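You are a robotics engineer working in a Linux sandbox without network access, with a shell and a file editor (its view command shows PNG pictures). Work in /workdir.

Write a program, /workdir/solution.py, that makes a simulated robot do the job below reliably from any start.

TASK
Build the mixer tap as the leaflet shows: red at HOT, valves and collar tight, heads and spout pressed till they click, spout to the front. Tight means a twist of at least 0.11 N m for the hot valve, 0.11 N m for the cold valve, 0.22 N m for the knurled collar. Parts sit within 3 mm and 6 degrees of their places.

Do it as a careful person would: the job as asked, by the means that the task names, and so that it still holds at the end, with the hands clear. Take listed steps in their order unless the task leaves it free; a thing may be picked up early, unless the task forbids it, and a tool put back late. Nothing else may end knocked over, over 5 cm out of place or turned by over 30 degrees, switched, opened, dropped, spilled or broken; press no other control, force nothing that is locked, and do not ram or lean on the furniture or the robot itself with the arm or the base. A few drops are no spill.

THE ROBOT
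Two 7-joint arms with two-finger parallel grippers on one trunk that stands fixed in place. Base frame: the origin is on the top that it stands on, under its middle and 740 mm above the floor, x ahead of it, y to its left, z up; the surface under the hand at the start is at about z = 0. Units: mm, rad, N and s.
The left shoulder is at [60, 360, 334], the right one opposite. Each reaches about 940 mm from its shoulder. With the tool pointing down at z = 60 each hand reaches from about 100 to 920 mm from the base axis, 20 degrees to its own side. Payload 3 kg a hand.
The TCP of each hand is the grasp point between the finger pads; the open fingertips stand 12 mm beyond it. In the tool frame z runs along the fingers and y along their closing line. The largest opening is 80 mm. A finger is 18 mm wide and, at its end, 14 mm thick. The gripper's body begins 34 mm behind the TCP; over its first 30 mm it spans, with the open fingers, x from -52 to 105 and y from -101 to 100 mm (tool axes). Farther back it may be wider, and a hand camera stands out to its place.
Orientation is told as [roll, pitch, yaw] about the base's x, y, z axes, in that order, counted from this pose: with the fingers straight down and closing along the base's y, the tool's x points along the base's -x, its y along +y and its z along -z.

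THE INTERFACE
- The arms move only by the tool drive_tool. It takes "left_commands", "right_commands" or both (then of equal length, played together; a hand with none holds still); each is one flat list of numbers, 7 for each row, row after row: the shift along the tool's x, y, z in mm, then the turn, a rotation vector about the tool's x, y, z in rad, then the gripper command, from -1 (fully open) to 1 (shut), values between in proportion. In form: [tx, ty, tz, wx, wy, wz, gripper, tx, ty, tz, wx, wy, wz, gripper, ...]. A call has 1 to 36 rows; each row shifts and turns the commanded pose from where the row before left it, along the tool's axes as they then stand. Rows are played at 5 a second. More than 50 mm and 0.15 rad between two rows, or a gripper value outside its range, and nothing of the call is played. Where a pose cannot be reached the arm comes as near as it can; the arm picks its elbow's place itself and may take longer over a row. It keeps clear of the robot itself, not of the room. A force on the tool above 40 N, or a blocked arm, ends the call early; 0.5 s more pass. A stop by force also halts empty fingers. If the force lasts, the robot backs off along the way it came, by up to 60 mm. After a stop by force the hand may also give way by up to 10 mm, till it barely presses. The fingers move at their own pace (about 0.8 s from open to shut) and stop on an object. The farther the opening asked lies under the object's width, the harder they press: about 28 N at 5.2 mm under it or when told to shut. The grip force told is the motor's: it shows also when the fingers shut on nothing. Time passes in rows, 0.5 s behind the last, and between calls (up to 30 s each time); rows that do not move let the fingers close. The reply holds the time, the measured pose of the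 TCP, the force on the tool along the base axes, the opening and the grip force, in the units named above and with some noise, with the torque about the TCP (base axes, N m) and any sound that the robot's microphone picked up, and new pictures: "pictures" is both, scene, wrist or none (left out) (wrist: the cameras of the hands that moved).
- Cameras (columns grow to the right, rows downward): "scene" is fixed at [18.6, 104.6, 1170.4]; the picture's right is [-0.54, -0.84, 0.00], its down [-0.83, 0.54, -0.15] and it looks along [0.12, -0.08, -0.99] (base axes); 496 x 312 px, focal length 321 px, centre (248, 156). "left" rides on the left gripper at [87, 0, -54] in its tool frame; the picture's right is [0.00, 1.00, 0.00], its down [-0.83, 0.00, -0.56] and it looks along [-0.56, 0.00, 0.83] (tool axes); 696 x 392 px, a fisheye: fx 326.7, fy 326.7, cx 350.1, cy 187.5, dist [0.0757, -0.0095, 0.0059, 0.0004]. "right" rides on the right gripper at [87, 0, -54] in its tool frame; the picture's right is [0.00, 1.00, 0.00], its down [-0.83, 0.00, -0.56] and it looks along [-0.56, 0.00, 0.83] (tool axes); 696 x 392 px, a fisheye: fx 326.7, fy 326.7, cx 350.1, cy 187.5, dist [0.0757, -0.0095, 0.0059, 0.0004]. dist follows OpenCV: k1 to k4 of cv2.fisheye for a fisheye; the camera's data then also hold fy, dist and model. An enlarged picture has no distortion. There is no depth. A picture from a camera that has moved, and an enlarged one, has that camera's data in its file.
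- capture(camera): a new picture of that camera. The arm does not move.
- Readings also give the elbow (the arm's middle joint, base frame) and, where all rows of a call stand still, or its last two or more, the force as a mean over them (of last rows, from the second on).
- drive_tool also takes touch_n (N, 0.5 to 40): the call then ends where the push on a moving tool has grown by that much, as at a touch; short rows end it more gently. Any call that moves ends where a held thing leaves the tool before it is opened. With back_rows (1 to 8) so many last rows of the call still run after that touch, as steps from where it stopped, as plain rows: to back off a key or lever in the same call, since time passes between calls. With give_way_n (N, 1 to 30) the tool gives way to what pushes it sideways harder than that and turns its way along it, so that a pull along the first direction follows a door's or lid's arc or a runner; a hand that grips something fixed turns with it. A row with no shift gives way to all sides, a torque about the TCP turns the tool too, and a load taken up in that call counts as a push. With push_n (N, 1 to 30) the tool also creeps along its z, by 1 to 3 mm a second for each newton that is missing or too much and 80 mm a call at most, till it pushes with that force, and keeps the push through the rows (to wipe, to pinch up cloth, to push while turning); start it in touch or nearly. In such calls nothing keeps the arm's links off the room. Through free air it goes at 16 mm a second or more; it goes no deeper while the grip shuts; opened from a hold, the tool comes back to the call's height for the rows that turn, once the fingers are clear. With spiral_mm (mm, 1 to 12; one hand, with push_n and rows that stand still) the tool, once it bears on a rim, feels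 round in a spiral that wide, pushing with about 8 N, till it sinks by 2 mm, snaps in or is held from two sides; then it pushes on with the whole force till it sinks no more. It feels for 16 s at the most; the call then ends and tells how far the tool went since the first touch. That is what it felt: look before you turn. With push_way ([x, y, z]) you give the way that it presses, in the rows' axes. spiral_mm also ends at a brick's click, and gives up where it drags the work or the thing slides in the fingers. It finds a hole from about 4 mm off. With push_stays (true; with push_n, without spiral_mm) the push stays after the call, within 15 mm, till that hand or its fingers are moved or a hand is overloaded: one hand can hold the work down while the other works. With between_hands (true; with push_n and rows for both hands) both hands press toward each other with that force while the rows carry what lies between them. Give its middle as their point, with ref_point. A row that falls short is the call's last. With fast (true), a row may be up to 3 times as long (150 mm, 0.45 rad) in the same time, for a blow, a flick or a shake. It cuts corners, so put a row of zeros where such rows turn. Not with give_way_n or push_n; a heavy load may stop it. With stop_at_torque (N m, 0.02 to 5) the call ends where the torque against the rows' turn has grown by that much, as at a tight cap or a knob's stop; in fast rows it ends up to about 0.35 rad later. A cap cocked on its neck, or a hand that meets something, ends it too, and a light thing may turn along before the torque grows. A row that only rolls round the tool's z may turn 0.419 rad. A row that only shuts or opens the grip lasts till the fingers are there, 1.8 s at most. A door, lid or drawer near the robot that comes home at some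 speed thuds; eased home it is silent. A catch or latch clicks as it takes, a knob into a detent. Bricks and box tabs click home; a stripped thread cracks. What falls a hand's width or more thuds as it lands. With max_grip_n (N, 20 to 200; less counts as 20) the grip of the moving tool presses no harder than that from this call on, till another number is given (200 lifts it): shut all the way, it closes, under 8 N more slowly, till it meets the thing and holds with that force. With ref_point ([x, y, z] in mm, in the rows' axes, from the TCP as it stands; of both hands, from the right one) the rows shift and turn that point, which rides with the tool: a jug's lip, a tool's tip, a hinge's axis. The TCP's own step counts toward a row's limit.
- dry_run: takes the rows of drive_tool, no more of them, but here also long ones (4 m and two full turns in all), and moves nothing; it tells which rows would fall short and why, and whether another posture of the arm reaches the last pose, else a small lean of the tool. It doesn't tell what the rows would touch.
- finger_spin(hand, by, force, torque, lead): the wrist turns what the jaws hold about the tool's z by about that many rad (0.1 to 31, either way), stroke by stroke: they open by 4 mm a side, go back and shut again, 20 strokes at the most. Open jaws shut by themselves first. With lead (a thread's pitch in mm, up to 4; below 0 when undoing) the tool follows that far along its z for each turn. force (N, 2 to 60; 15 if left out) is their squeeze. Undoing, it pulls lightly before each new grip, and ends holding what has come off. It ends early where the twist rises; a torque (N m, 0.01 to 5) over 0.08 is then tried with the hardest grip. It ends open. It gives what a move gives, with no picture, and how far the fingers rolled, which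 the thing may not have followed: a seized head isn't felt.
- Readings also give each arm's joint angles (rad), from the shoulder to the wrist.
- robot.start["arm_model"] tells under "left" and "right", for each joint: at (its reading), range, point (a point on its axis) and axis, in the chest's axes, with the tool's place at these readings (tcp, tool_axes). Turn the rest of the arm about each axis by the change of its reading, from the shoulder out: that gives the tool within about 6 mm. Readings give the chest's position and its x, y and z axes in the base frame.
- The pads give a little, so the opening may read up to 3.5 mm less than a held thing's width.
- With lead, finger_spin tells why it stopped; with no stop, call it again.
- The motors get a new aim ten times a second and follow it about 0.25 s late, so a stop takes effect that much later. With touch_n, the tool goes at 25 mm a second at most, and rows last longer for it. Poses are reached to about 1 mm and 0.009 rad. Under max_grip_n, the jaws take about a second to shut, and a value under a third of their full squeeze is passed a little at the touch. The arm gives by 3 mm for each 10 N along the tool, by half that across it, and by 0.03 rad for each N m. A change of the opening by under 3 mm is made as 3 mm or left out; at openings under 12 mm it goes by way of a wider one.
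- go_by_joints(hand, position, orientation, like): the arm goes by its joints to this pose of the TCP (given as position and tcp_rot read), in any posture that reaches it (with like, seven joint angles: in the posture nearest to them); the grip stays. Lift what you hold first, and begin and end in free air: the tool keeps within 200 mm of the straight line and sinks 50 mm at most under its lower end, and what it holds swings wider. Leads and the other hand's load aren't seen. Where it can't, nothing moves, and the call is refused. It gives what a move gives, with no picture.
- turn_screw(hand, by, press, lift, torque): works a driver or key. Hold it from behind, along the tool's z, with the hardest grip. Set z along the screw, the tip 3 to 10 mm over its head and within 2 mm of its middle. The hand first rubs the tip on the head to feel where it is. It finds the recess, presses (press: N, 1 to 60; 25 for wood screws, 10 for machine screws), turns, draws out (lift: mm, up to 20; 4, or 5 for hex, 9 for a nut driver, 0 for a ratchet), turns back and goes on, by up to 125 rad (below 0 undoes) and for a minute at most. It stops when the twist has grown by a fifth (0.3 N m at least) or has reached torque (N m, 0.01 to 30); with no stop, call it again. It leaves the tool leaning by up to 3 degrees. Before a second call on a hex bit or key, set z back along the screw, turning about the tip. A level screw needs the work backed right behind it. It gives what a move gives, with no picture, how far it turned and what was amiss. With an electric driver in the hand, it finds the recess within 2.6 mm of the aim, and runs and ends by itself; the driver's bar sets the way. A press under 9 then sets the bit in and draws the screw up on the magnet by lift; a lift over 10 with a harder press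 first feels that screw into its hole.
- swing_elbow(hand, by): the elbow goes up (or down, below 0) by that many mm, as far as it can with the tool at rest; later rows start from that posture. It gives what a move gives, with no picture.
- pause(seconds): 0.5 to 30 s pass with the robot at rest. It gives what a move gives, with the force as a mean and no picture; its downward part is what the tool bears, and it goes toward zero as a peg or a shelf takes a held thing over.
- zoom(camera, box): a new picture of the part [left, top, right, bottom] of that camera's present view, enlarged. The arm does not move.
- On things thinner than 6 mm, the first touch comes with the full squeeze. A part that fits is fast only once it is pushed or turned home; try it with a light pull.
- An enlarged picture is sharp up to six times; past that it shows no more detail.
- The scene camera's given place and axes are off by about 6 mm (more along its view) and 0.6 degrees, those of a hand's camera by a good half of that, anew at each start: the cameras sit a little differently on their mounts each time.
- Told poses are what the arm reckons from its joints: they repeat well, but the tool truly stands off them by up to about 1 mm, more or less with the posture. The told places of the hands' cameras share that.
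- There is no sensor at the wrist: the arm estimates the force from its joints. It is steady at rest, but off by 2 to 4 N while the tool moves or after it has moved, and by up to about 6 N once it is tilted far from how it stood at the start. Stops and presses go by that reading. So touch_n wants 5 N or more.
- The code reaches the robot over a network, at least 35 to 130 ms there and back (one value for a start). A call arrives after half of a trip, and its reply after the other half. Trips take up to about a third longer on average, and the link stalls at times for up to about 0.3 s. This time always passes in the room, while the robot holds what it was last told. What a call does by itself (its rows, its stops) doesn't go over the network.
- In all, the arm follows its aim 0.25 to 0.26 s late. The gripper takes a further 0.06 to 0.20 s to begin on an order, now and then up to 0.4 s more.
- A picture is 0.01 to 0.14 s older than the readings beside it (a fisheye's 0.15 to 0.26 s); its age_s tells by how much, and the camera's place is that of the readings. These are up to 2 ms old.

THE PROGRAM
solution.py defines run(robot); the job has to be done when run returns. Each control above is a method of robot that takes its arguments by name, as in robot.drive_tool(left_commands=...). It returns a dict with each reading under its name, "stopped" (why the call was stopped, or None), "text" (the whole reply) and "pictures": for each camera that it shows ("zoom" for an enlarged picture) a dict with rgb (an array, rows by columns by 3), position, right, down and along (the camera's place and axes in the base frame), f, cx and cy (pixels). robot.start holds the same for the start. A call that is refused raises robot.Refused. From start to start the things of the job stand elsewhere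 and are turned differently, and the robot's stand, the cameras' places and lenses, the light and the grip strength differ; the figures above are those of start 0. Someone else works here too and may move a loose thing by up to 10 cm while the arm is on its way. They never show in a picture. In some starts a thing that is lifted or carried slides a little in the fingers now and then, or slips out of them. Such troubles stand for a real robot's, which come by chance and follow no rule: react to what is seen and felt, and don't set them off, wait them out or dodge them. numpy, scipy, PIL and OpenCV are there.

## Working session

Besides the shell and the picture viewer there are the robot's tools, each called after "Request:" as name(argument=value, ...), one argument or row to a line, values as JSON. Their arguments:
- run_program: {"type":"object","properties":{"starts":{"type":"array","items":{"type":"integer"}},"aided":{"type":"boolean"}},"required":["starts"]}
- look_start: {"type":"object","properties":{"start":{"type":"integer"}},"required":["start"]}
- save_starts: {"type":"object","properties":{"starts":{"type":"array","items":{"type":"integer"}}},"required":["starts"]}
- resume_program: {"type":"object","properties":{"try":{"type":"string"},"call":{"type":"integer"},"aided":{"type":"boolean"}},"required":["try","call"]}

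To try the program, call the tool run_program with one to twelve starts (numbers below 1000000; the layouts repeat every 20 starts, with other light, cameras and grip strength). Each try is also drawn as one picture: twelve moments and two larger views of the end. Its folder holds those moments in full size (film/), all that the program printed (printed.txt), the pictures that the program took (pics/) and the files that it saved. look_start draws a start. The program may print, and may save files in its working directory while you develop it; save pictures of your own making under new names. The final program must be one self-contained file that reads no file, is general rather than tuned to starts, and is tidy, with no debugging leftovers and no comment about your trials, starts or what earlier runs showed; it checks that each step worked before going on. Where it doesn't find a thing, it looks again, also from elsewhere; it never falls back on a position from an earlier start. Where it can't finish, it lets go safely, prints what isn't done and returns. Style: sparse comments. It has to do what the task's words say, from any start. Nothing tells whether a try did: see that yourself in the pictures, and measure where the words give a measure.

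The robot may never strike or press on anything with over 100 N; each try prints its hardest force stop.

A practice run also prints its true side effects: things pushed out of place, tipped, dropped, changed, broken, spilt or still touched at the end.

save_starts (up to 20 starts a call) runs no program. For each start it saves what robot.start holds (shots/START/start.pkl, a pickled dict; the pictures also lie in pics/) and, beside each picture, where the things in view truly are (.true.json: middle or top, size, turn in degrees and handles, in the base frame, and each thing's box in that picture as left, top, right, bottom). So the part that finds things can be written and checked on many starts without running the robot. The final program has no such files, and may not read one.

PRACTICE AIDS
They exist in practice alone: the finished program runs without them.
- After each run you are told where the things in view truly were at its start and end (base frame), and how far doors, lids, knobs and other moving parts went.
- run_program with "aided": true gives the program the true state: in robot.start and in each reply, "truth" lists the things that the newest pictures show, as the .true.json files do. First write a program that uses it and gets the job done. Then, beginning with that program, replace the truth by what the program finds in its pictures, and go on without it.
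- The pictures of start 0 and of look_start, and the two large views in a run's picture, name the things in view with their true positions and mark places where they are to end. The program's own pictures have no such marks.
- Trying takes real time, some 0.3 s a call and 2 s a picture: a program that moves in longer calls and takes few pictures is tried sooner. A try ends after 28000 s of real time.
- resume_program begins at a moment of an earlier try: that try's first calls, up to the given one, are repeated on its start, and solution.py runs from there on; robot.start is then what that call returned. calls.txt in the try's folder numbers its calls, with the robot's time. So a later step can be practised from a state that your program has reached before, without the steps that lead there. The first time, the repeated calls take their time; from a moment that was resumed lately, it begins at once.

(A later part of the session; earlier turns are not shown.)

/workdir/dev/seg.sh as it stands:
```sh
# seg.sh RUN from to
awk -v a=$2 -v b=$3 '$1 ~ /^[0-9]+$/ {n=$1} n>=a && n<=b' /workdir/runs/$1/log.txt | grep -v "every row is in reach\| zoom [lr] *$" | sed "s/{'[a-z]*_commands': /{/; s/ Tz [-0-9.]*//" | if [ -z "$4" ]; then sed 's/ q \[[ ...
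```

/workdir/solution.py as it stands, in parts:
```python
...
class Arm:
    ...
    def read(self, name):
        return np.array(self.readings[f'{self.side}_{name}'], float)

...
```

```bash
cd /workdir && W=170 sh dev/seg.sh 048_start60 1 400 | grep "#\|thud\|set_opening<take" | uniq | head -40
```

```text
4 set_opening<look_down<find_again drive l  1034.4 [330.0, 329.5, 429.9] [-0.002, 0.602, 0.0] F [0.7, -0.6, -0.3] w 79.6 heard: thud
   # seen [323.57 250.13  73.  ] 0.61 [316.37 245.18  79.5 ] [0. 1. 0.] []
   # seen [276. 282.  15.] 0.58 [265.58 283.64  18.86] [-0.   -0.88  0.48] []
   # seen [333.32 328.33  15.  ] 0.54 [361.99 350.52  21.5 ] [-0.99 -0.13  0.  ] []
   # seen [399.24 184.13  15.  ] 0.6 [384.31 203.01  21.5 ] [ 0.13 -0.99  0.  ] []
   # seen [240.47 179.54  73.  ] 0.61 [217.81 185.8   79.5 ] [ 0.99 -0.13  0.  ] []
   # seen [271.14 150.59  96.  ] 0.54 [281.89 138.95 102.5 ] [1. 0. 0.] []
   # ===== collar None
   # move_out collar -1.73
   # look collar 0.6 [238.65 188.79  76.86] [20.84  2.99 -2.64] [-0.48  0.   -0.88] [-0.88  0.    0.48]
   # look collar 0.6 [223.1  188.44  79.5 ] [-15.55  -0.35   2.64] [ 0.  0. -1.] [1. 0. 0.]
   # look collar 0.61 [223.19 187.93  79.5 ] [ 0.09 -0.51  0.  ] [ 0.  0. -1.] [0.99 0.13 0.  ]
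   # SETBACK no room at the collar
   # ===== collar None
   # move_out collar -2.66
   # look collar 0.57 [232.16 185.95  58.  ] [  8.97  -1.98 -21.5 ] [1. 0. 0.] [0. 0. 1.]
   # look collar 0.07 [218.68 182.28  58.  ] [-13.47  -3.67   0.  ] [1. 0. 0.] [0. 0. 1.]
   # SETBACK the collar is not where it was
   # seen [240.55 179.55  73.  ] 0.62 [217.86 186.14  79.5 ] [ 0.99 -0.13  0.  ] []
   # seen [240.52 202.13  73.  ] 0.67 [217.8  193.25  79.5 ] [1. 0. 0.] []
   # seen [216.76 198.47  73.  ] 0.67 [217.66 192.9   79.5 ] [1. 0. 0.] []
   # seen [388. 188.  15.] 0.67 [388.04 183.84  21.5 ] [-0.13  0.99  0.  ] []
   # seen [126. 580.  15.] 0.68 [111.28 591.98  21.5 ] [0.92 0.38 0.  ] []
   # ===== collar -0.09
   # move_out collar -0.09
   # look collar 0.65 [106.58 581.57  21.5 ] [ -4.7  -10.41   0.  ] [ 0.  0. -1.] [0.87 0.5  0.  ]
   # look collar 0.65 [106.43 581.94  21.5 ] [-0.15  0.37  0.  ] [ 0.  0. -1.] [0.87 0.5  0.  ]
   # SETBACK the collar has moved
   # ===== collar -0.72
   # move_out collar -0.72
   # look collar 0.65 [143.53 600.48  29.15] [37.11 18.54  7.65] [-0.66 -0.38 -0.65] [ 0.56  0.32 -0.76]
   # look collar 0.54 [136.38 593.8   28.45] [-7.15 -6.68 -0.7 ] [-0.41 -0.24 -0.88] [ 0.76  0.44 -0.48]
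   # look collar 0.56 [137.72 594.17  28.45] [1.34 0.37 0.  ] [-0.41 -0.24 -0.88] [ 0.76  0.44 -0.48]
   # SETBACK the collar has moved
   # ===== collar -0.08
   # move_out collar -0.08
   # look collar 0.63 [113.12 584.72  21.5 ] [-24.6   -9.45  -6.95] [ 0.  0. -1.] [0.87 0.5  0.  ]
   # look collar 0.63 [122.07 587.27  21.5 ] [8.95 2.55 0.  ] [ 0.  0. -1.] [0.92 0.38 0.  ]
   # look collar 0.62 [122.97 587.33  21.5 ] [0.9  0.06 0.  ] [ 0.  0. -1.] [0.92 0.38 0.  ]
   # SETBACK the collar has moved
```

```bash
cd /workdir && sh dev/mk.sh && wc -l src/*.py solution.py && cat dev/mk.sh && cat src/h_bench.py
```

```text
    50 src/a_head.py
   121 src/b_kin.py
   183 src/c_view.py
   165 src/d_arm.py
   218 src/e_plan.py
   491 src/f_parts.py
   161 src/g_survey.py
   203 src/h_bench.py
   293 src/i_handling.py
   177 src/j_job.py
  2128 solution.py
  4190 total
cd /workdir; cat src/[a-z]_*.py $@ dev/wrap.py > solution.py


# ---------------------------------------------------------------- knowing the bench

OUTLOOKS = [[(x, side * y, z) for side in (1, -1) for y in ys] for x, ys, z in (
    (290, (110, 330, 540), 520), (210, (10, 190, 520), 480), (380, (30, 230, 450), 480))]
FAR_OUTLOOKS = [(500, y, 520) for y in (-500, -300, 0, 300, 500)]
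HOT, MIDDLE, COLD = 90, 0, -90
SEATS = {HOT: Seat(101, 14.25), MIDDLE: Seat(111, 16), COLD: Seat(101, 14.25)}
Sighting = namedtuple('Sighting', 'score kind foot axes')


class Bench:
    """Where the tap, its holders and the loose parts are."""

    def __init__(self, room, parts):
        self.room, self.loose = room, list(parts)
        self.spout = next(part for part in parts if isinstance(part, Spout))
        self.centre = self.axes = self.block = self.bare = None
        self.first_views, self.doubted = {}, []

    def seat(self, along):
        return self.centre + self.axes[:, 1] * along

    def note(self, part, foot, axes):
        part.foot, part.axes = foot, axes
        part.ground = 0. if part is self.spout else self.ground_under(part.middle)
        self.room.solids[part.name] = part.solids()

    def ground_under(self, point):
        boxes = [box for name in ('deck', 'rack', 'block') for box in self.room.solids.get(name, [])]
        return max([box.half[2] for box in boxes if 5 < box.half[2] < point[2] and box.distance(at_height(point, 0)) < 0], default=0.)

    def ground_behind(self, view, point):
        levels = PLATE_TOP, DECK_TOP, BLOCK_TOP, RACK_TOP, 0.
        return next(z for z in levels if self.ground_under(view.on_level(view.project(point), z + 12)) == z)

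    def look_down(self, eye):
        arm = self.room.arms['left' if eye[1] > 0 else 'right']
        stance = self.room.stance([arm], grips_at(np.add(eye, [40., 0, -90]), 0, 0.6, 80), 0 * UP)
        if stance is None:
            return arm, None
        self.room.take_up(stance)
        arm.set_opening(80)
        view = without_hand(arm.picture())
        self.first_views.setdefault(tuple(eye), view)
        return arm, view

    @staticmethod
    def matched(parts, sightings, least):
        """The best sighting of each part that has one."""
        found = {}
        for sighting in sorted(sightings, key=lambda s: -s.score):
            takers = [part for part in parts if part.kind == sighting.kind and part not in found]
            if takers and sighting.score > least and all(flat_distance(sighting.foot, s.foot) > 18 for s in found.values()):
                found[takers[0]] = sighting
        return found

    def inspect(self, arm, view, parts, sightings):
        """Adds to the sightings what enlarged pictures of the view's likely spots show."""
        known = [part.middle for part in self.loose if part not in parts and part.foot is not None]
        for colour, point in likely_spots(view):
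            sure = self.matched(parts, sightings, 0.72)
            kinds = {part.kind: part for part in parts if part.colour == colour and part not in sure}
            if kinds and all(flat_distance(point, spot) > 18 for spot in known + [s.foot for s in sure.values()]):
                close = arm.close_up(point, 50)
                score, foot, axes, kind = best_fit((*part.identify(close, close.project(point)), kind) for kind, part in kinds.items())
                if score > 0.5:
                    sightings.append(Sighting(score - flat_distance(foot, view.position) / 2000, kind, foot, axes))

    def search(self, parts, rounds):
        """Looks for parts from one round of outlooks after another; yields the views so far and what is still missing."""
        views, sightings = [], []
        for outlooks in rounds:
            for eye in outlooks:
                arm, view = self.look_down(eye)
                if view is not None:
                    views.append(view)
                    self.inspect(arm, view, parts, sightings)
            found = self.matched(parts, sightings, 0)
            for part, sighting in found.items():
                self.note(part, sighting.foot, sighting.axes)
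            yield views, [part for part in parts if part not in found]

    def find_spout(self, views):
        """The spout leans toward its outlet in the block."""
        outlet = find_outlet(views, self.block + 3 * UP)
        self.note(self.spout, self.block + 3 * UP - 1.5 * heading(outlet), turn(2, outlet) @ turn(1, 0.04))

    def find_spout_again(self, eyes):
        views = [required(self.look_down(eye)[1], 'no view of the bench') for eye in eyes]
        score, foot, axes = find_fallen(self.spout, views, [self.first_views[eye] for eye in eyes])
        note('fallen', score, foot, axes[2])
        if score < 0.62 or axes[2, 2] > 0.9:
            seated = flat_distance(self.spout.foot, self.centre) < 10
            return self.note(self.spout, self.centre + self.spout.rest * UP, self.spout.axes) if seated else self.find_spout(views)
        self.note(self.spout, foot, axes)
        over = at_height(foot + axes @ self.spout.line().mean(0), 330)
        views = [self.look_down(over + [-30, y, 0])[1] for y in (-130, 0, 130)]
        if any(views):
            share, foot, axes = self.spout.fit_views(list(filter(None, views)), SPOUT_PLAY)
            note('closer', share, foot, axes[2])
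        flat = abs(axes[2, 1]) > 0.993 and foot[2] < 25
        return self.note(self.spout, *(self.spout.settled(foot, axes) if flat else (foot, axes)))

    def recognise(self, part, view, point):
        """How well an enlarged picture of a point shows the part, in any pose: a score, its foot and its axes."""
        trials = {other.kind: copy(other) for other in self.loose if other is not self.spout}
        own, ground = trials.pop(part.kind), self.ground_behind(view, point)
        for _ in range(2):
            for trial in (own, *trials.values()):
                trial.ground = ground
            point = view.on_level(view.project(point), ground + 15)
            score, own.foot, own.axes = own.locate(view, point)
            ground = self.ground_behind(view, (own.foot + 2 * own.middle) / 3)
            if ground == own.ground:
                break
        core = np.array([[*own.middle, 7.]])
        gap = min(self.room.thing_gap(core, ['leaflet']), self.room.thing_gap(core) + 10, solid_gap(core, MAST + COLUMNS))
        if score < 0.5 or gap < 0:
            return 0., own.foot, own.axes
        rivals = [trial.locate(view, point) for trial in trials.values()]
        note('seen', point, score, own.foot, own.axes[:, 2], [round(float(r[0]), 2) for r in rivals])
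        doubt = 0.1 * sum(flat_distance(own.middle, spot) < 12 for spot in self.doubted)
        return score * all(rival[0] < score or rival[2][2, 2] < 0.8 for rival in rivals) - doubt, own.foot, own.axes

    def find_again(self, part):
        """Looks for a part that fell or was moved, first near to where it was last known."""
        last = self.centre if part.foot is None else part.foot
        eyes = sorted(sum(OUTLOOKS, FAR_OUTLOOKS), key=lambda eye: flat_distance(eye, last) + 300 * (eye not in OUTLOOKS[0]))
        if part is self.spout:
            return self.find_spout_again([eye for eye in eyes if eye in OUTLOOKS[0]][:3])
        best = 0., None, None
        for count, eye in enumerate(eyes):
            arm, view = self.look_down(eye)
            spots = [] if view is None else new_spots(view, self.first_views[eye]) + [
                spot for colour, spot in likely_spots(view) if colour == part.colour and (count > 1 or flat_distance(spot, last) < 30)]
            spots = [spot for spot in spots if not self.room.hidden_share(view.position[None], spot[None], ['deck']).any()]
            for spot in sorted(spots, key=lambda spot: flat_distance(spot, last))[:10]:
                if best[0] < 0.72:
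                    best = best_fit([best, self.recognise(part, arm.close_up(spot, 50), spot)])
            if best[0] > max(0.72 - 0.1 * count, 0.55):
                return self.note(part, *best[1:])
        raise Lost(f'the {part.name} was not found')

    def find_fittings(self, views):
        score, centre, angle = find_tap(views)
        if score < 0.55:
            return False
        clear = GRID[..., 0] < centre[0] + 220
        rack = find_holder(views, (25, 57.5), RACK_TOP, clear)
        block = find_holder(views, (30, 30), BLOCK_TOP, clear & (np.linalg.norm(GRID - rack[1], axis=-1) > 90))
        leaflet = find_leaflet(views, centre)
        if min(rack[0], block[0], leaflet[0]) < 0.35:
            return False
        self.set_fittings((centre, angle), rack[1:], block[1:], leaflet[1:])
        self.bare = blur(abs(agreed(views, greyness, 0, 1)), 15) < 0.2
        self.find_spout(views)
        return True

    def set_fittings(self, tap, rack, block, leaflet):
        def box(place, half_x, half_y, top):
            return Solid(place[0], [half_x, half_y, top], turn(2, place[1]))

        self.centre, self.axes, self.block = tap[0], turn(2, tap[1]), block[0]
        self.room.set_walls(self.centre)
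        self.room.solids.pop('unseen', None)
        slope = turn(2, leaflet[1]) @ turn(1, -1.07)
        self.room.solids.update(
            deck=[box(tap, 66, 161, DECK_TOP), box(tap, 30, 120, PLATE_TOP), box(tap, 11, 179, 3)],
            seats=[Solid(self.seat(along), [radius, top], barrel=True) for along, radius, top in
                   ((HOT, 15, 102), (MIDDLE, 17, 112), (COLD, 15, 102))],
            rack=[box(rack, 26, 59, RACK_TOP), box(rack, 11, 77, 3)],
            block=[box(block, 31, 31, BLOCK_TOP), box(block, 11, 49, 3)],
            leaflet=[Solid(leaflet[0] + slope @ [152, 0, -30], [158, 222, 36], slope)])

    def measure_seat(self, along):
        """A seat's axis, from close above it."""
        seat, spot, tools = SEATS[along], self.seat(along), turn(2, ROUND[::2]) @ TOOL_DOWN @ turn(1, 0.45)
        for away in (150, 175, 200):
            grips = grips_at(spot + (seat.top + away) * UP - tools @ MOUNT, ROUND[::2], 0.45, 80)
            stance = required(self.room.stance(self.room.arms.values(), grips, 0 * UP), 'no hand gets over the tap')
            self.room.take_up(stance)
            view = stance.arm.close_up(spot + seat.top * UP, 30)
            score, found, _ = seat.trace(view, lambda x: (x, np.eye(3)), spot, [4, 4, 3], 8, (LIGHT,))
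            note('seat', score, found, found - spot)
            if score > 0.55:
                return at_height(found, 0)
            self.room.failed.append(stance)
        raise Setback('a seat of the tap was not found')

    def measure_seats(self):
        hot, middle, cold = map(self.measure_seat, SEATS)
        if abs(flat_distance(hot, cold) - (HOT - COLD)) > 4 or flat_distance(middle, (hot + cold) / 2) > 3:
            raise Setback("the tap's seats were not made out")
        self.centre, self.axes = (hot + middle + cold) / 3, turn(2, np.arctan2(cold[0] - hot[0], hot[1] - cold[1]))

    def survey(self):
        for views, missing in self.search([part for part in self.loose if part is not self.spout], OUTLOOKS):
            if (self.centre is not None or self.find_fittings(views)) and not missing:
                break
        if self.centre is None:
            raise Setback('the tap and its holders were not found')
```

```bash
cd /workdir && cat src/i_handling.py src/j_job.py; cat dev/wrap.py
```

```text
# ---------------------------------------------------------------- fetching

SWIVEL = np.array([0, 0.7, -0.7])
Plan = namedtuple('Plan', 'merit pick')
Push = namedtuple('Push', 'stance stroke shift')


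class Handler:
    """Takes parts from the bench and brings them over their places."""

    def __init__(self, room, bench):
        self.room, self.bench, self.arms = room, bench, list(room.arms.values())

    def pick_stance(self, arms, part, grips):
        rim = part.middle + 8 * UP + 12 * heading(ROUND[::6])
        return self.room.stance(arms, grips, part.approach(grips.R), [part.name], watched=rim)

    def place_stance(self, arm, load):
        part = load.part
        yaws, penalty = (np.pi + SWIVEL, 2.5 * abs(SWIVEL)) if isinstance(part, Spout) else (ROUND[::2], 0)
        grips = load.grips(self.bench.seat(part.seat) + part.rest * UP, self.bench.axes @ turn(2, yaws), part.width + 14, penalty)
        return self.room.stance([arm], grips, (part.entry + 48 - part.rest) * UP, [part.name, 'seats'])

    def plan(self, part):
        """The best way to take a part so that it can be fitted, or turned up, without a new grip; or None."""
        best = None
        for grips in part.grips():
            for arm in self.arms:
                hopeless = best is not None and -grips.penalty[0] < best.merit
                pick = None if hopeless else self.pick_stance([arm], part, grips)
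                place = pick and (pick._replace(merit=0.) if part.toppled else self.place_stance(arm, Load(part, pick.p, pick.R)))
                if place and (best is None or pick.merit + place.merit > best.merit):
                    best = Plan(pick.merit + place.merit, pick)
        return best

    def look_closely(self, arm, part):
        view, expected = arm.view_of(part, part.foot, part.axes), copy(part)
        for _ in range(3):
            score, foot, axes = part.match(view, part.middle) if part.toppled else part.refit(view)
            note('look', part.name, score, foot, foot - part.foot, axes[:, 0], axes[:, 2])
            if score < (0.45 if part.toppled else part.least_score):
                self.bench.doubted.append(part.middle)
                raise Missing(part, 'is not where it was')
            shift = flat_distance(foot, part.foot)
            self.bench.note(part, foot, axes)
            if shift < 3.5:
                break
        if flat_distance(part.middle, expected.middle) > 8 or np.linalg.norm(part.axes - expected.axes) > 0.6:
            raise Setback(f'the {part.name} has moved')

    def descend(self, stance, p, R):
        """Goes down to a pose near the stance's own, feeling for anything in the way."""
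        arm, hover = stance.arm, p + stance.hover - stance.p
        with self.room.trying(stance):
            arm.reach(hover, R)
            if not arm.in_reach(p, R, step=40):
                raise Setback(f'the {arm.side} arm falls short')
            arm.way_out = hover
            for point in np.linspace(hover, p, 2 if self.room.link_gap(arm) > 70 else 7)[1:]:
                if arm.line(point, R, step=5, touch_n=10)['stopped'] or np.linalg.norm(arm.p - point) > 4:
                    raise Setback(f'the {arm.side} hand met something')
                if self.room.link_gap(arm) < 10:
                    raise Setback(f'the {arm.side} arm swings too near to something')
        arm.settle(p, R)

    def come_over(self, part, stance):
        """Takes up a stance over the part and gives its pose, corrected by a close look."""
        arm, hold = stance.arm, Load(part, stance.p, stance.R)
        arm.set_opening(stance.opening)
        self.room.take_up(stance)
        with self.room.trying(stance):
            self.look_closely(arm, part)
            p, R = hold.tool_pose(part.foot, part.axes)
            if self.room.thing_gap(placed(arm.tool(), p, R), [part.name]) < 0:
                raise Setback(f'no room at the {part.name}')
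        return p, R

    def take(self, part, stance):
        arm = stance.arm
        self.descend(stance, *self.come_over(part, stance))
        arm.set_opening(0)
        if arm.opening < 5:
            raise Missing(part, 'was not between the fingers')
        arm.load = Load(part, arm.p, arm.R)
        arm.load.centre()
        arm.load.width, arm.load.origin = arm.opening, stance
        del self.room.solids[part.name]
        try:
            self.lift(arm)
        except Setback:
            if arm.load:
                self.let_go(arm)
            raise
        arm.way_out[2] = max(arm.way_out[2], arm.p[2])
        arm.withdraw()
        self.check_hold(arm)
        return arm

    def lift(self, arm):
        part = arm.load.part
        top = arm.p[2] + part.lift
        if isinstance(part, Spout) and part.stands:
            self.ease_out(arm, arm.p[2] + 40)
        arm.reach(at_height(arm.p, top), arm.R, step=4, touch_n=20)

    @staticmethod
    def ease_out(arm, top):
        """The spout catches on its block's rim, so it is drawn out with a yielding hand."""
        for nudge in ((-2, 0), (-2, 0), (0, 2), (2, -4), (2, 2)):
            arm.line(arm.p + arm.load.part.axes[:, :2] @ nudge, arm.R)
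            if not arm.line(at_height(arm.p, top), arm.R, step=2, touch_n=18, give_way_n=2)['stopped']:
                return
            arm.line(arm.p - UP, arm.R)
        raise Setback('the spout sticks in its block')

    def look_from_aside(self, arm):
        """A spout that hangs by its bend hides itself from the hand's own camera, so the other hand looks."""
        load, other, middle = arm.load, self.room.arms[OTHER[arm.side]], arm.p - 95 * UP
        yaws, tilts = ROUND.repeat(2), np.resize([-0.5, -0.25], 2 * len(ROUND))
        tools = turn(2, yaws) @ TOOL_DOWN @ turn(1, tilts)
        sights = tools @ MOUNT_AXES[:, 2]
        grips = grips_at(middle - 340 * sights - tools @ MOUNT, yaws, tilts, 80, 5 - 5 * abs(sights @ arm.R[:, 1]))
        stance = required(self.room.stance([other], grips, 0 * UP), 'no view of the held spout')
        self.room.take_up(stance)
        other.set_opening(80)
        view = other.close_up(middle, 140)
        self.room.park(other)
        return best_fit([load.look(arm, view, load.part.play), load.hung(arm.R).look(arm, view, HUNG_PLAY)])

    def check_hold(self, arm):
        load, part = arm.load, arm.load.part
        if part.toppled:
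            return
        score, foot, axes = load.look(arm, arm.view_of(part, arm.p + arm.R @ load.foot, arm.R @ load.axes), part.play)
        note('hold', score, foot - load.foot, Rotation.from_matrix(axes @ load.axes.T).as_rotvec() * 57.3, truly(arm))
        if isinstance(part, Spout) and (score < 0.55 or load.off_axis and abs(load.axes[1, 1]) > 0.9):
            score, foot, axes = self.look_from_aside(arm)
            note('aside', score, foot - load.foot, Rotation.from_matrix(axes @ load.axes.T).as_rotvec() * 57.3)
        if score > 0.42 and (isinstance(part, Spout) or np.linalg.norm(foot - load.foot) > 2):
            load.foot, load.axes = foot, axes
            note('updated', truly(arm))

    def let_go(self, arm):
        load, arm.load = arm.load, None
        self.bench.note(load.part, arm.p + arm.R @ load.foot, arm.R @ load.axes)
        arm.set_opening(min(arm.opening + 16, 80))
        if isinstance(load.part, Spout) and load.part.stands:
            arm.way_out = arm.p + load.part.approach(arm.R) / 2
        arm.withdraw()

    def free_spots(self, part, count):
        """Bare spots of the bench in easy reach, picked at random, each with a penalty for being far or cramped."""
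        spots = self.room.random.choice(GRID[self.bench.bare & (abs(GRID[..., 0] - 410) < 160) & (abs(GRID[..., 1]) < 640)], count)
        room = self.room.thing_gap(np.column_stack([spots + 110 * UP, np.full(count, 110.)])[:, None], [part.name])
        penalty = np.maximum(30 - room, 0) / 30 + np.linalg.norm(spots - part.foot, axis=1) / 900
        return spots[room > 10], penalty[room > 10]

    def spare_place(self, arm, load):
        """A stance in which to put a part down where it can be taken well; or None. A toppled one gets a quarter turn."""
        part = load.part
        hand = part.axes @ load.axes.T
        for least, angle in product(np.linspace(-1.5, -5, 8), (1.57, 1.35, 0) if part.toppled else (0,)):
            pose = hand @ turn(1, np.copysign(angle, -hand[2, 0])) @ load.axes if angle else part.rest_axes(part.axes)
            spots, penalty = self.free_spots(part, 120)
            axes = turn(2, self.room.random.choice(ROUND, len(spots))) @ pose
            grips = load.grips(part.foot_at(spots + 4 * UP, axes), axes, 80, penalty + 1.5 * (part.toppled and not angle))
            stance = self.room.stance([arm], grips, HOVER * UP, [part.name])
            if stance and stance.merit > least:
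                moved = copy(part)
                moved.foot, moved.axes, moved.ground = *part.settled(stance.p + stance.R @ load.foot, stance.R @ load.axes), 0.
                plan = self.room.thing_gap(placed(part.balls(), moved.foot, moved.axes), [part.name]) > 15 and self.plan(moved)
                if plan and plan.merit > max(least, -2.4):
                    return stance
        return None

    def lower(self, stance, p, R, depth, slack):
        """Feels the held part down to a pose over the last `depth` mm, searching if it stays more than `slack` short."""
        arm = stance.arm
        self.descend(stance._replace(p=stance.p + depth * UP), p + depth * UP, R)
        arm.line(p - 2 * UP, R, step=2, touch_n=6)
        if arm.p[2] - p[2] > slack:
            arm.push_down(10, spiral_mm=4)

    def put_down(self, stance):
        part = stance.arm.load.part
        self.room.take_up(stance)
        self.lower(stance, stance.p - 6 * UP, stance.R, 32, np.inf)
        self.let_go(stance.arm)
        self.bench.note(part, *part.settled(part.foot, part.axes))

    def put_back(self, arm):
        part, stance = arm.load.part, arm.load.origin
        self.room.travel(arm, stance.posture)
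        self.check_hold(arm)
        p, R = arm.load.tool_pose(part.foot, part.axes)
        self.lower(stance, p, R, max(part.lift, 32), 10)
        if arm.p[2] - p[2] > 25:
            raise Setback(f'the {part.name} does not go back to its place')
        self.let_go(arm)

    def put_away(self, arm):
        part = arm.load.part
        spare = None if isinstance(part, Spout) and part.stands else self.spare_place(arm, arm.load)
        if spare:
            self.put_down(spare)
        else:
            self.put_back(arm)

    def move_out(self, part, pick):
        """Puts the part down at a free spot, if this hold allows it."""
        note('move_out', part.name, pick.merit)
        spare = self.spare_place(pick.arm, Load(part, pick.p, pick.R))
        if spare:
            arm = self.take(part, pick)
            self.put_down(self.spare_place(arm, arm.load) or spare)
        else:
            self.room.failed.append(pick)

    def openness(self, part, shift):
        """How far a part would stand from the tall things around it after a shift."""
        above = np.array([[[*(part.middle + shift + 60 * UP), 0.]]])
        return np.log(np.clip(self.room.hand_room(above, [part.name]), 0, 90) + 15).sum()

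    def push_plan(self, part, arm, load):
        """A stance with the held spout's stem behind a part, the stroke from there and the part's shift; or None."""
        shifts = sorted(np.vstack([length * heading(ROUND[::2]) for length in (0, 30, 55, 80)]), key=lambda s: -self.openness(part, s))
        body, shares = placed(part.balls(), part.foot, part.axes), np.linspace(0, 1, 7)[:, None, None]
        skip = [part.name, load.part.name]
        for shift in takewhile(any, shifts):
            gaps = self.room.thing_gap(body + shares * [*shift, 0], skip)
            if gaps.min() < min(gaps[0], 0) - 1:
                continue
            behind = unit(shift) * ((body[:, 3] + (part.middle - body[:, :3]) @ unit(shift)).max() + 17)
            stroke, leans = shift + 8 * unit(shift), self.room.random.uniform(-0.3, 0.3, (10 * len(ROUND), 3)) * [1, 1, 0]
            grips = load.grips(at_height(part.middle - behind, part.ground + 8), rotation(leans) @ turn(2, ROUND.repeat(10)),
                               load.part.width + 14, np.linalg.norm(leans, axis=1))
            tools = placed(np.vstack([hand_balls(grips.opening[0]), load.balls()]), grips.p, grips.R)
            clear = np.min(self.room.hand_room(tools[:, None] + shares * [*stroke, 0], skip), (0, 2)) > 1
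            stance = clear.any() and self.room.stance([arm], Grips(*(values[clear] for values in grips)), HOVER * UP, skip)
            if stance:
                return Push(stance, stroke, shift)
        return None

    def push_out(self, part):
        """Slides a part that no hand can get at toward open bench, with the spout's stem as a longer finger."""
        spout = self.bench.spout
        holds = spout.grips() if spout is not part and spout.stands and spout.name in self.room.solids else []
        picks = filter(None, (self.pick_stance([arm], spout, grips) for grips in holds for arm in self.arms))
        plans = [(pick, self.push_plan(part, pick.arm, Load(spout, pick.p, pick.R))) for pick in picks]
        plans = [Plan(pick.merit + push.stance.merit + 5 * self.openness(part, push.shift), pick._replace(parking=push.stance.parking))
                 for pick, push in plans if push]
        if not plans:
            raise Missing(part, 'is out of reach')
        arm = self.take(spout, best_fit(plans).pick)
        stance, stroke, shift = required(self.push_plan(part, arm, arm.load), f'no room behind the {part.name}')
        note('push', part.name, stance.merit, shift)
        self.room.take_up(stance)
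        del self.room.solids[part.name]
        self.descend(stance, stance.p, stance.R)
        arm.line(stance.p + stroke, stance.R, step=4, touch_n=10)
        arm.way_out = arm.p + HOVER * UP - 5 * unit(shift)
        arm.withdraw()
        part.foot = part.foot + shift
        self.put_back(arm)
        self.bench.find_again(part)

    def fetch(self, part):
        """Takes a part, after setting it on its foot or moving it out of a corner if need be."""
        for attempt in range(9):
            plan = self.plan(part)
            note('=====', part.name, plan and plan.merit)
            merit = plan.merit if plan else -np.inf
            cornered = merit < -2.5 and not (isinstance(part, Spout) and part.stands)
            pick = cornered and self.pick_stance(self.arms, part, self.room.roomiest(part.awkward_grips, [part.name]))
            if pick and pick.merit > merit + 1.5:
                self.move_out(part, pick)
            elif plan and part.toppled:
                self.move_out(part, plan.pick)
            elif plan:
                return self.take(part, plan.pick)
            elif attempt % 3 == 2:
                self.push_out(part)
        raise Missing(part, 'cannot be taken upright')

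    def bring(self, arm):
        """Carries the held part over its seat."""
        stance = required(self.place_stance(arm, arm.load), f'the {arm.load.part.name} cannot be brought to its seat')
        self.room.take_up(stance)
        upright = stance.R @ arm.load.axes
        self.check_hold(arm)
        return stance, upright


# ---------------------------------------------------------------- building

TRIES = 12
PITCH = 2.
STROKE = np.pi / 3


class Builder:
    """The leaflet's steps, each checked and tried again after a setback."""

    def __init__(self, robot):
        readings = dict(robot.start)
        self.robot = robot
        self.room = Room({side: Arm(robot, side, readings) for side in OTHER})
        self.arms = list(self.room.arms.values())
        self.stages = [[Valve('hot valve', HOT, 'red'), Valve('cold valve', COLD, 'blue')],
                       [Shroud('hot shroud', HOT), Shroud('cold shroud', COLD)],
                       [Head('hot head', HOT, 'red'), Head('cold head', COLD, 'blue')],
                       [Bush('bush', MIDDLE)], [Collar('collar', MIDDLE)], [Spout('spout', MIDDLE)]]
        self.undone = sum(self.stages, [])
        self.bench = Bench(self.room, self.undone)
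        self.hands = Handler(self.room, self.bench)

    def aim(self, arm, part):
        """The seat's axis, measured anew from where the hand stands if it shows a clear rim."""
        spot = self.bench.seat(part.seat)
        if part.target is not None:
            score, found, _ = part.target.trace(arm.close_up(spot + part.entry * UP, 30), upright(), spot[:2], [1, 1], 2.5)
            note('aim', score, found, found - spot)
            if score > 0.6 and flat_distance(found, spot) < 2.5:
                return (spot + 2 * found) / 3
        return spot

    def insert(self, stance, axes):
        arm, part = stance.arm, stance.arm.load.part
        p, R = arm.load.tool_pose(self.aim(arm, part) + part.rest * UP, axes)
        depth = part.entry - part.rest
        slack = depth - 5 if part.clicks else 4
        arm.clicked = False
        self.hands.lower(stance, p, R, depth + 6, slack)
        note('short', arm.p - p)
        if isinstance(part, Spout) and arm.p[2] - p[2] < depth / 2:
            self.check_front(arm)
        for _ in range(3):
            if part.clicks and not arm.clicked and arm.p[2] - p[2] < slack + 2:
                arm.push_down(30, give_way_n=3)
        if part.clicks and not arm.clicked and arm.p[2] - p[2] < 5:
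            arm.line(arm.p - 16 * UP, arm.R, step=1, touch_n=34)
        if not (arm.clicked if part.clicks else arm.p[2] - p[2] < slack):
            raise Setback(f'the {part.name} did not go home')
        self.bench.loose.remove(part)
        self.hands.let_go(arm)

    def check_front(self, arm):
        """The spout locks as it clicks, so one that points aside or is badly held is let go in its seat to be taken anew."""
        self.hands.check_hold(arm)
        outlet = arm.R @ arm.load.axes[:, 0] @ self.bench.axes
        note('front', outlet)
        if outlet[0] > 0 or abs(outlet[1]) > 0.045 or arm.load.off_axis:
            self.hands.let_go(arm)
            raise Setback('the spout needs a new grip')

    def stand_over(self, part, sweep=0.):
        grips = grips_at(self.bench.seat(part.seat) + (part.home + part.grip_height + 2) * UP, ROUND, 0, part.width + 10)
        stance = required(self.room.stance(self.arms, grips, HOVER * UP, [part.name, 'seats'], sweep), f'no room over the {part.name}')
        stance.arm.set_opening(stance.opening)
        self.room.take_up(stance)
        return stance

    def feel_height(self, stance, part):
        """The height of a fitted part's foot, from a light touch on its top."""
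        arm, offset = stance.arm, part.height + FINGERTIP
        arm.set_opening(1)
        self.hands.descend(stance._replace(hover=stance.p), at_height(stance.p, arm.p[2]), stance.R)
        arm.way_out = stance.hover
        arm.line(at_height(stance.p, part.home + offset - 4), stance.R, step=2, touch_n=7)
        height = arm.p[2] - offset
        arm.withdraw()
        note('felt', part.name, height)
        return height

    def tighten(self, part):
        """Screws the part down stroke by stroke until the torque has stopped the hand three times close together."""
        stance = self.stand_over(part, STROKE / 2 + 0.1)
        arm, height, stops = stance.arm, self.feel_height(stance, part), deque(maxlen=4)
        arm.set_opening(stance.opening)
        self.hands.descend(stance, stance.p + max(height + 1 - part.rest, 0) * UP, stance.R)
        for _ in np.arange(part.home - 4, height, PITCH * STROKE / (2 * np.pi)):
            arm.roll_to(stance.R @ turn(2, -STROKE / 2 - 0.1))
            arm.set_opening(0)
            stops.append(0)
            while sum(stops) < 3 and arm.roll(0.3 if stops[-1] else STROKE, stop_at_torque=part.twist)['stopped']:
                stops[-1] += 1
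            arm.set_opening(stance.opening)
            if sum(stops) == 3:
                break
        note('strokes', list(stops))
        arm.roll_to(stance.R)
        arm.withdraw()
        if sum(stops) < 3:
            raise Setback(f'the {part.name} does not get tight')
        self.confirm_home(stance, part)

    def confirm_home(self, stance, part):
        height = self.feel_height(stance, part)
        self.bench.note(part, self.bench.seat(part.seat) + height * UP, np.eye(3))
        if abs(height - part.home) > 1.5:
            raise Setback(f'the {part.name} is not home')

    def fit(self, part):
        if part in self.bench.loose:
            holder = next((arm for arm in self.arms if arm.load and arm.load.part is part), None)
            if holder is None:
                self.empty_hands()
                for other in self.bench.loose:
                    if other.name not in self.room.solids and (other is part or other.foot is not None):
                        self.bench.find_again(other)
            self.insert(*self.hands.bring(holder or self.hands.fetch(part)))
        if part.twist:
            self.tighten(part)
        if isinstance(part, Bush):
            self.confirm_home(self.stand_over(part), part)
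        done(self, part)
        self.undone.remove(part)

    def back_off(self):
        for arm in self.arms:
            if arm.load is None and arm.asked_opening < 5:
                arm.set_opening(min(arm.opening + 14, 80))
            arm.withdraw()

    def persist(self, step, *part):
        for tries_left in range(TRIES - 1, -1, -1):
            try:
                self.back_off()
                if tries_left % 3 == 0:
                    self.empty_hands()
                return step(*part)
            except (Setback, self.robot.Refused) as setback:
                note('SETBACK', setback)
                if isinstance(setback, Missing):
                    self.room.solids.pop(setback.part.name, None)
                if not tries_left:
                    raise

    def empty_hands(self):
        for arm in self.arms:
            if arm.load:
                self.hands.put_away(arm)

    def build(self):
        for arm in self.arms:
            arm.calibrate()
        self.persist(self.bench.survey)
        self.persist(self.bench.measure_seats)
        for stage in self.stages:
            for part in sorted(stage, key=lambda part: not part.stands):
                self.persist(self.fit, part)

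    def stand_clear(self):
        self.empty_hands()
        for arm in self.arms:
            self.room.park(arm)


def run(robot):
    builder = Builder(robot)
    try:
        builder.build()
    except (Setback, Lost, robot.Refused) as setback:
        print(f'Stopped: {setback}. Not fitted: {", ".join(part.name for part in builder.undone)}.')
    try:
        builder.persist(builder.stand_clear)
    except (Setback, robot.Refused) as setback:
        print(f'The hands are not parked: {setback}.')


import pickle as _pk, sys as _sys, time as _time, os as _os
np.set_printoptions(precision=2, suppress=True, linewidth=170)
_log = open('log.txt', 'w'); _views = []
def note(*a):
    print('   #', *[round(float(x), 2) if isinstance(x, (float, np.floating)) else x for x in a], file=_log, flush=True)
_print = print
def print(*a, **k):
    _print(*a, **k)
    if 'file' not in k: _print('   >>', *a, file=_log, flush=True)
class _Spy:
    def __init__(s, robot): s.robot = robot; s.start = robot.start; s.Refused = robot.Refused; s.n = 0; s.truth = None
    def __getattr__(s, name):
        def call(**kw):
            side = kw.get('hand') or kw.get('camera') or ('left' if 'left_commands' in kw else 'right' if 'right_commands' in kw else None)
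            f = _sys._getframe(1); who = []
            while f and f.f_code.co_name != 'run':
                if f.f_code.co_name not in ('call', 'drive', 'enlarged', '_saving_fit', 'persist', 'fit', 'build'): who.append(f.f_code.co_name)
                f = f.f_back
            args = {k: (len(v) // 7 if k.endswith('commands') else np.round(v, 2).tolist()) for k, v in kw.items() if k not in ('hand', 'camera', 'position', 'orientation', 'box', 'like', 'pictures')}
            head = f"{s.n + 1} {'<'.join(who[:3])} {name[:5]} {(side or ' ')[0]} {args if name in ('finger_spin',) or len(args) > 1 else ''}"
            try: r = getattr(s.robot, name)(**kw)
            except s.robot.Refused as e:
                _print(head, "REFUSED", e, np.round(kw.get('like', 0), 2), file=_log, flush=True); raise
            s.n += 1
            if r.get('truth') and r['pictures']: s.truth = r['truth']
            extra = [x[:400] for x in r['text'].split('\n') if not x.startswith(('left_', 'right_', 'chest', 'time_s', 'left joints', 'right joints', 'head pan', 'stops so far', 'taken')) and 'times; it has' not in x]
            if name == 'pause' and not extra: return r
            if side and side + '_position' in r:
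                g = lambda k: r[side + '_' + k]
                _print(head, r['time_s'], g('position'), g('tcp_rot'), 'F', g('contact_force'), 'Tz', g('torque')[2], 'w', g('grip_width'), 'q', np.round(g('joint angles'), 2), *extra, file=_log, flush=True)
            else: _print(head, *extra, file=_log, flush=True)
            return r
        return call
def _thing(robot, part, near):
    t = robot.truth; t = t['things'] if isinstance(t, dict) else t
    t = [x for x in t or [] if x['name'].split()[-1] == part.name.split()[-1]]
    return min(t, key=lambda x: np.linalg.norm(np.array(x['centre']) - near)) if t else None
def truly(arm):
    load = arm.load; c = arm.p + arm.R @ (load.foot + load.axes @ ([61, 0, 112] if isinstance(load.part, Spout) else load.part.height / 2 * UP)); x = _thing(arm.robot, load.part, c)
    return '' if x is None else f"TRUE off {((x['centre'] - c) @ arm.R).round(1)} tilt {x['tilt']} vs {np.degrees(np.arccos(min(1, (arm.R @ load.axes)[2, 2]))):.0f}"
def done(builder, part):
    arm = min(builder.arms, key=lambda a: a.p[2]); arm.view_of(part, part.foot, part.axes); x = _thing(arm.robot, part, part.middle)
    note('DONE', part.name, part.foot, x and (x['centre'], x['yaw'], x['tilt'], x['foot_top_z']))
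_fit = Builder.fit
def _saving_fit(self, part):
    b = self.bench
    if not any(a.load for a in self.arms):
        _pk.dump(dict(parts={p.name: (p.foot, p.axes) for p in sum(self.stages, [])}, mounts={a.side: (a.mount, a.mount_axes) for a in self.arms}, bench=(b.centre, b.axes, b.block), bare=b.bare[::20, ::20],
                  solids={k: [(s.centre, s.half, s.axes, s.radius, s.barrel) for s in v] for k, v in self.room.solids.items()}, loose=[p.name for p in b.loose], undone=[part.name] + [p.name for p in self.undone if p is not part]), open(f'state_{self.robot.n}.pkl', 'wb'))
    return _fit(self, part)
Builder.fit = _saving_fit
_run = run
def run(robot):
    spy = _Spy(robot); camera = Arm.camera; _os.makedirs('views', exist_ok=True)
    def saving(self, picture):
        v = camera(self, picture)
        if picture is not self.lens:
            _views.append(dict(v.__dict__, rgb=cv2.imencode('.jpg', picture['rgb'][..., ::-1], [1, 96, cv2.IMWRITE_JPEG_SAMPLING_FACTOR, cv2.IMWRITE_JPEG_SAMPLING_FACTOR_444])[1], call=spy.n, side=self.side, tool_p=self.p, tool_R=self.R, load=self.load and (self.load.part.name, self.load.foot.copy(), self.load.axes.copy()), opening=self.opening, truth=spy.truth,
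                               who=[_sys._getframe(i).f_code.co_name for i in (2, 3, 4)], qs={k: self.readings[k + '_joint angles'] for k in OTHER}))
        return v
    Arm.camera = saving
    try: _run(spy)
    finally:
        _pk.dump(_views, open('views.pkl', 'wb')); note('cpu', _time.process_time())
```

```bash
cd /workdir && sh dev/mk.sh && python -c "import ast;ast.parse(open('solution.py').read())" && ls runs | tail -3 && grep -n "def new_spots" -A22 src/g_survey.py && grep -n "def likely_spots" -A22 src/g_survey.py
```

```text
047_start61
047_start68
048_start60
119:def new_spots(view, earlier):
120-    """Spots that stand out from their surroundings, and from an earlier view of them if there is one."""
121-    now = from_above(view, view.shades(), 15)
122-    score = contrast(now)
123-    if earlier is not view:
124-        score = np.minimum(score, contrast(now - from_above(earlier, earlier.shades(), 15)))
125-    allowed = np.isfinite(now[..., 0]) & (abs(GRID[..., 1] - view.position[1]) < 260)
126-    return [GRID[cell] + 15 * UP for cell in peaks(score * allowed, 0.06, 30)]
127-
128-
129-def new_metal(view, earlier):
130-    """How much each pixel shows chrome, and brass, that an earlier view from the same place did not."""
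131-    pixels = np.stack(np.meshgrid(*map(np.arange, view.size)), -1)
132-    change = view.shades() - sample(earlier.shades(), earlier.project(view.on_level(pixels, 0)))
133-    change = np.linalg.norm(change - np.nanmedian(change, (0, 1)), axis=2, keepdims=True)
134-    metal = np.dstack([2 * greyness(view) - 0.2, -2 * greyness(view) - 0.4])
135-    return np.nan_to_num(np.clip(np.minimum(change / 0.25, metal), 0, 1), nan=0.3)
136-
137-
138-def find_fallen(spout, views, earlier):
139-    """The rough pose of a spout that lies on the bench or leans on something: a score, its foot and its axes."""
140-    metal = [new_metal(*pair) for pair in zip(views, earlier)]
141-    level = np.nan_to_num(np.mean([from_above(view, image[..., 0], 20) for view, image in zip(views, metal)], 0))
97:def likely_spots(view):
98-    """Spots worth a closer look, as (colour, point): patches of red or blue, and light rings around a dark middle."""
99-    wood = blur(np.float32(from_above(view, greyness(view), 25) < 0.45), 14) > 0.33
100-    allowed = wood & (abs(GRID[..., 1] - view.position[1]) < 260) & (GRID[..., 0] < 620)
101-    spots = []
102-    for colour in ('red', 'blue'):
103-        patch = blur(np.nan_to_num(from_above(view, np.clip(3 * view.tint(colour) - 0.9, 0, 1), 25)), 5)
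104-        spots += [(colour, GRID[cell] + 25 * UP) for cell in peaks(patch * allowed, 0.05, 5)]
105-    light = from_above(view, view.tint('white'), 30)
106-    score = 0
107-    for radius, sigma in ((10.5, 1.2), (14, 2.)):
108-        ring = np.sort([cv2.warpAffine(light, np.column_stack([np.eye(2), radius / CELL * heading(a)[:2]]), light.shape[::-1])
109-                        for a in ROUND[::4]], 0)[3]
110-        score = np.maximum(score, np.nan_to_num(ring - blur(light, sigma)))
111-    return spots + [(None, GRID[cell] + 30 * UP) for cell in peaks(score * allowed, 0.25, 10)]
112-
113-
114-def contrast(image):
115-    image = np.nan_to_num(image - np.nanmedian(image, (0, 1)))
116-    return blur(np.minimum(np.linalg.norm(blur(image, 1.2) - blur(image, 12), axis=2), 0.3), 7)
117-
118-
119-def new_spots(view, earlier):
```

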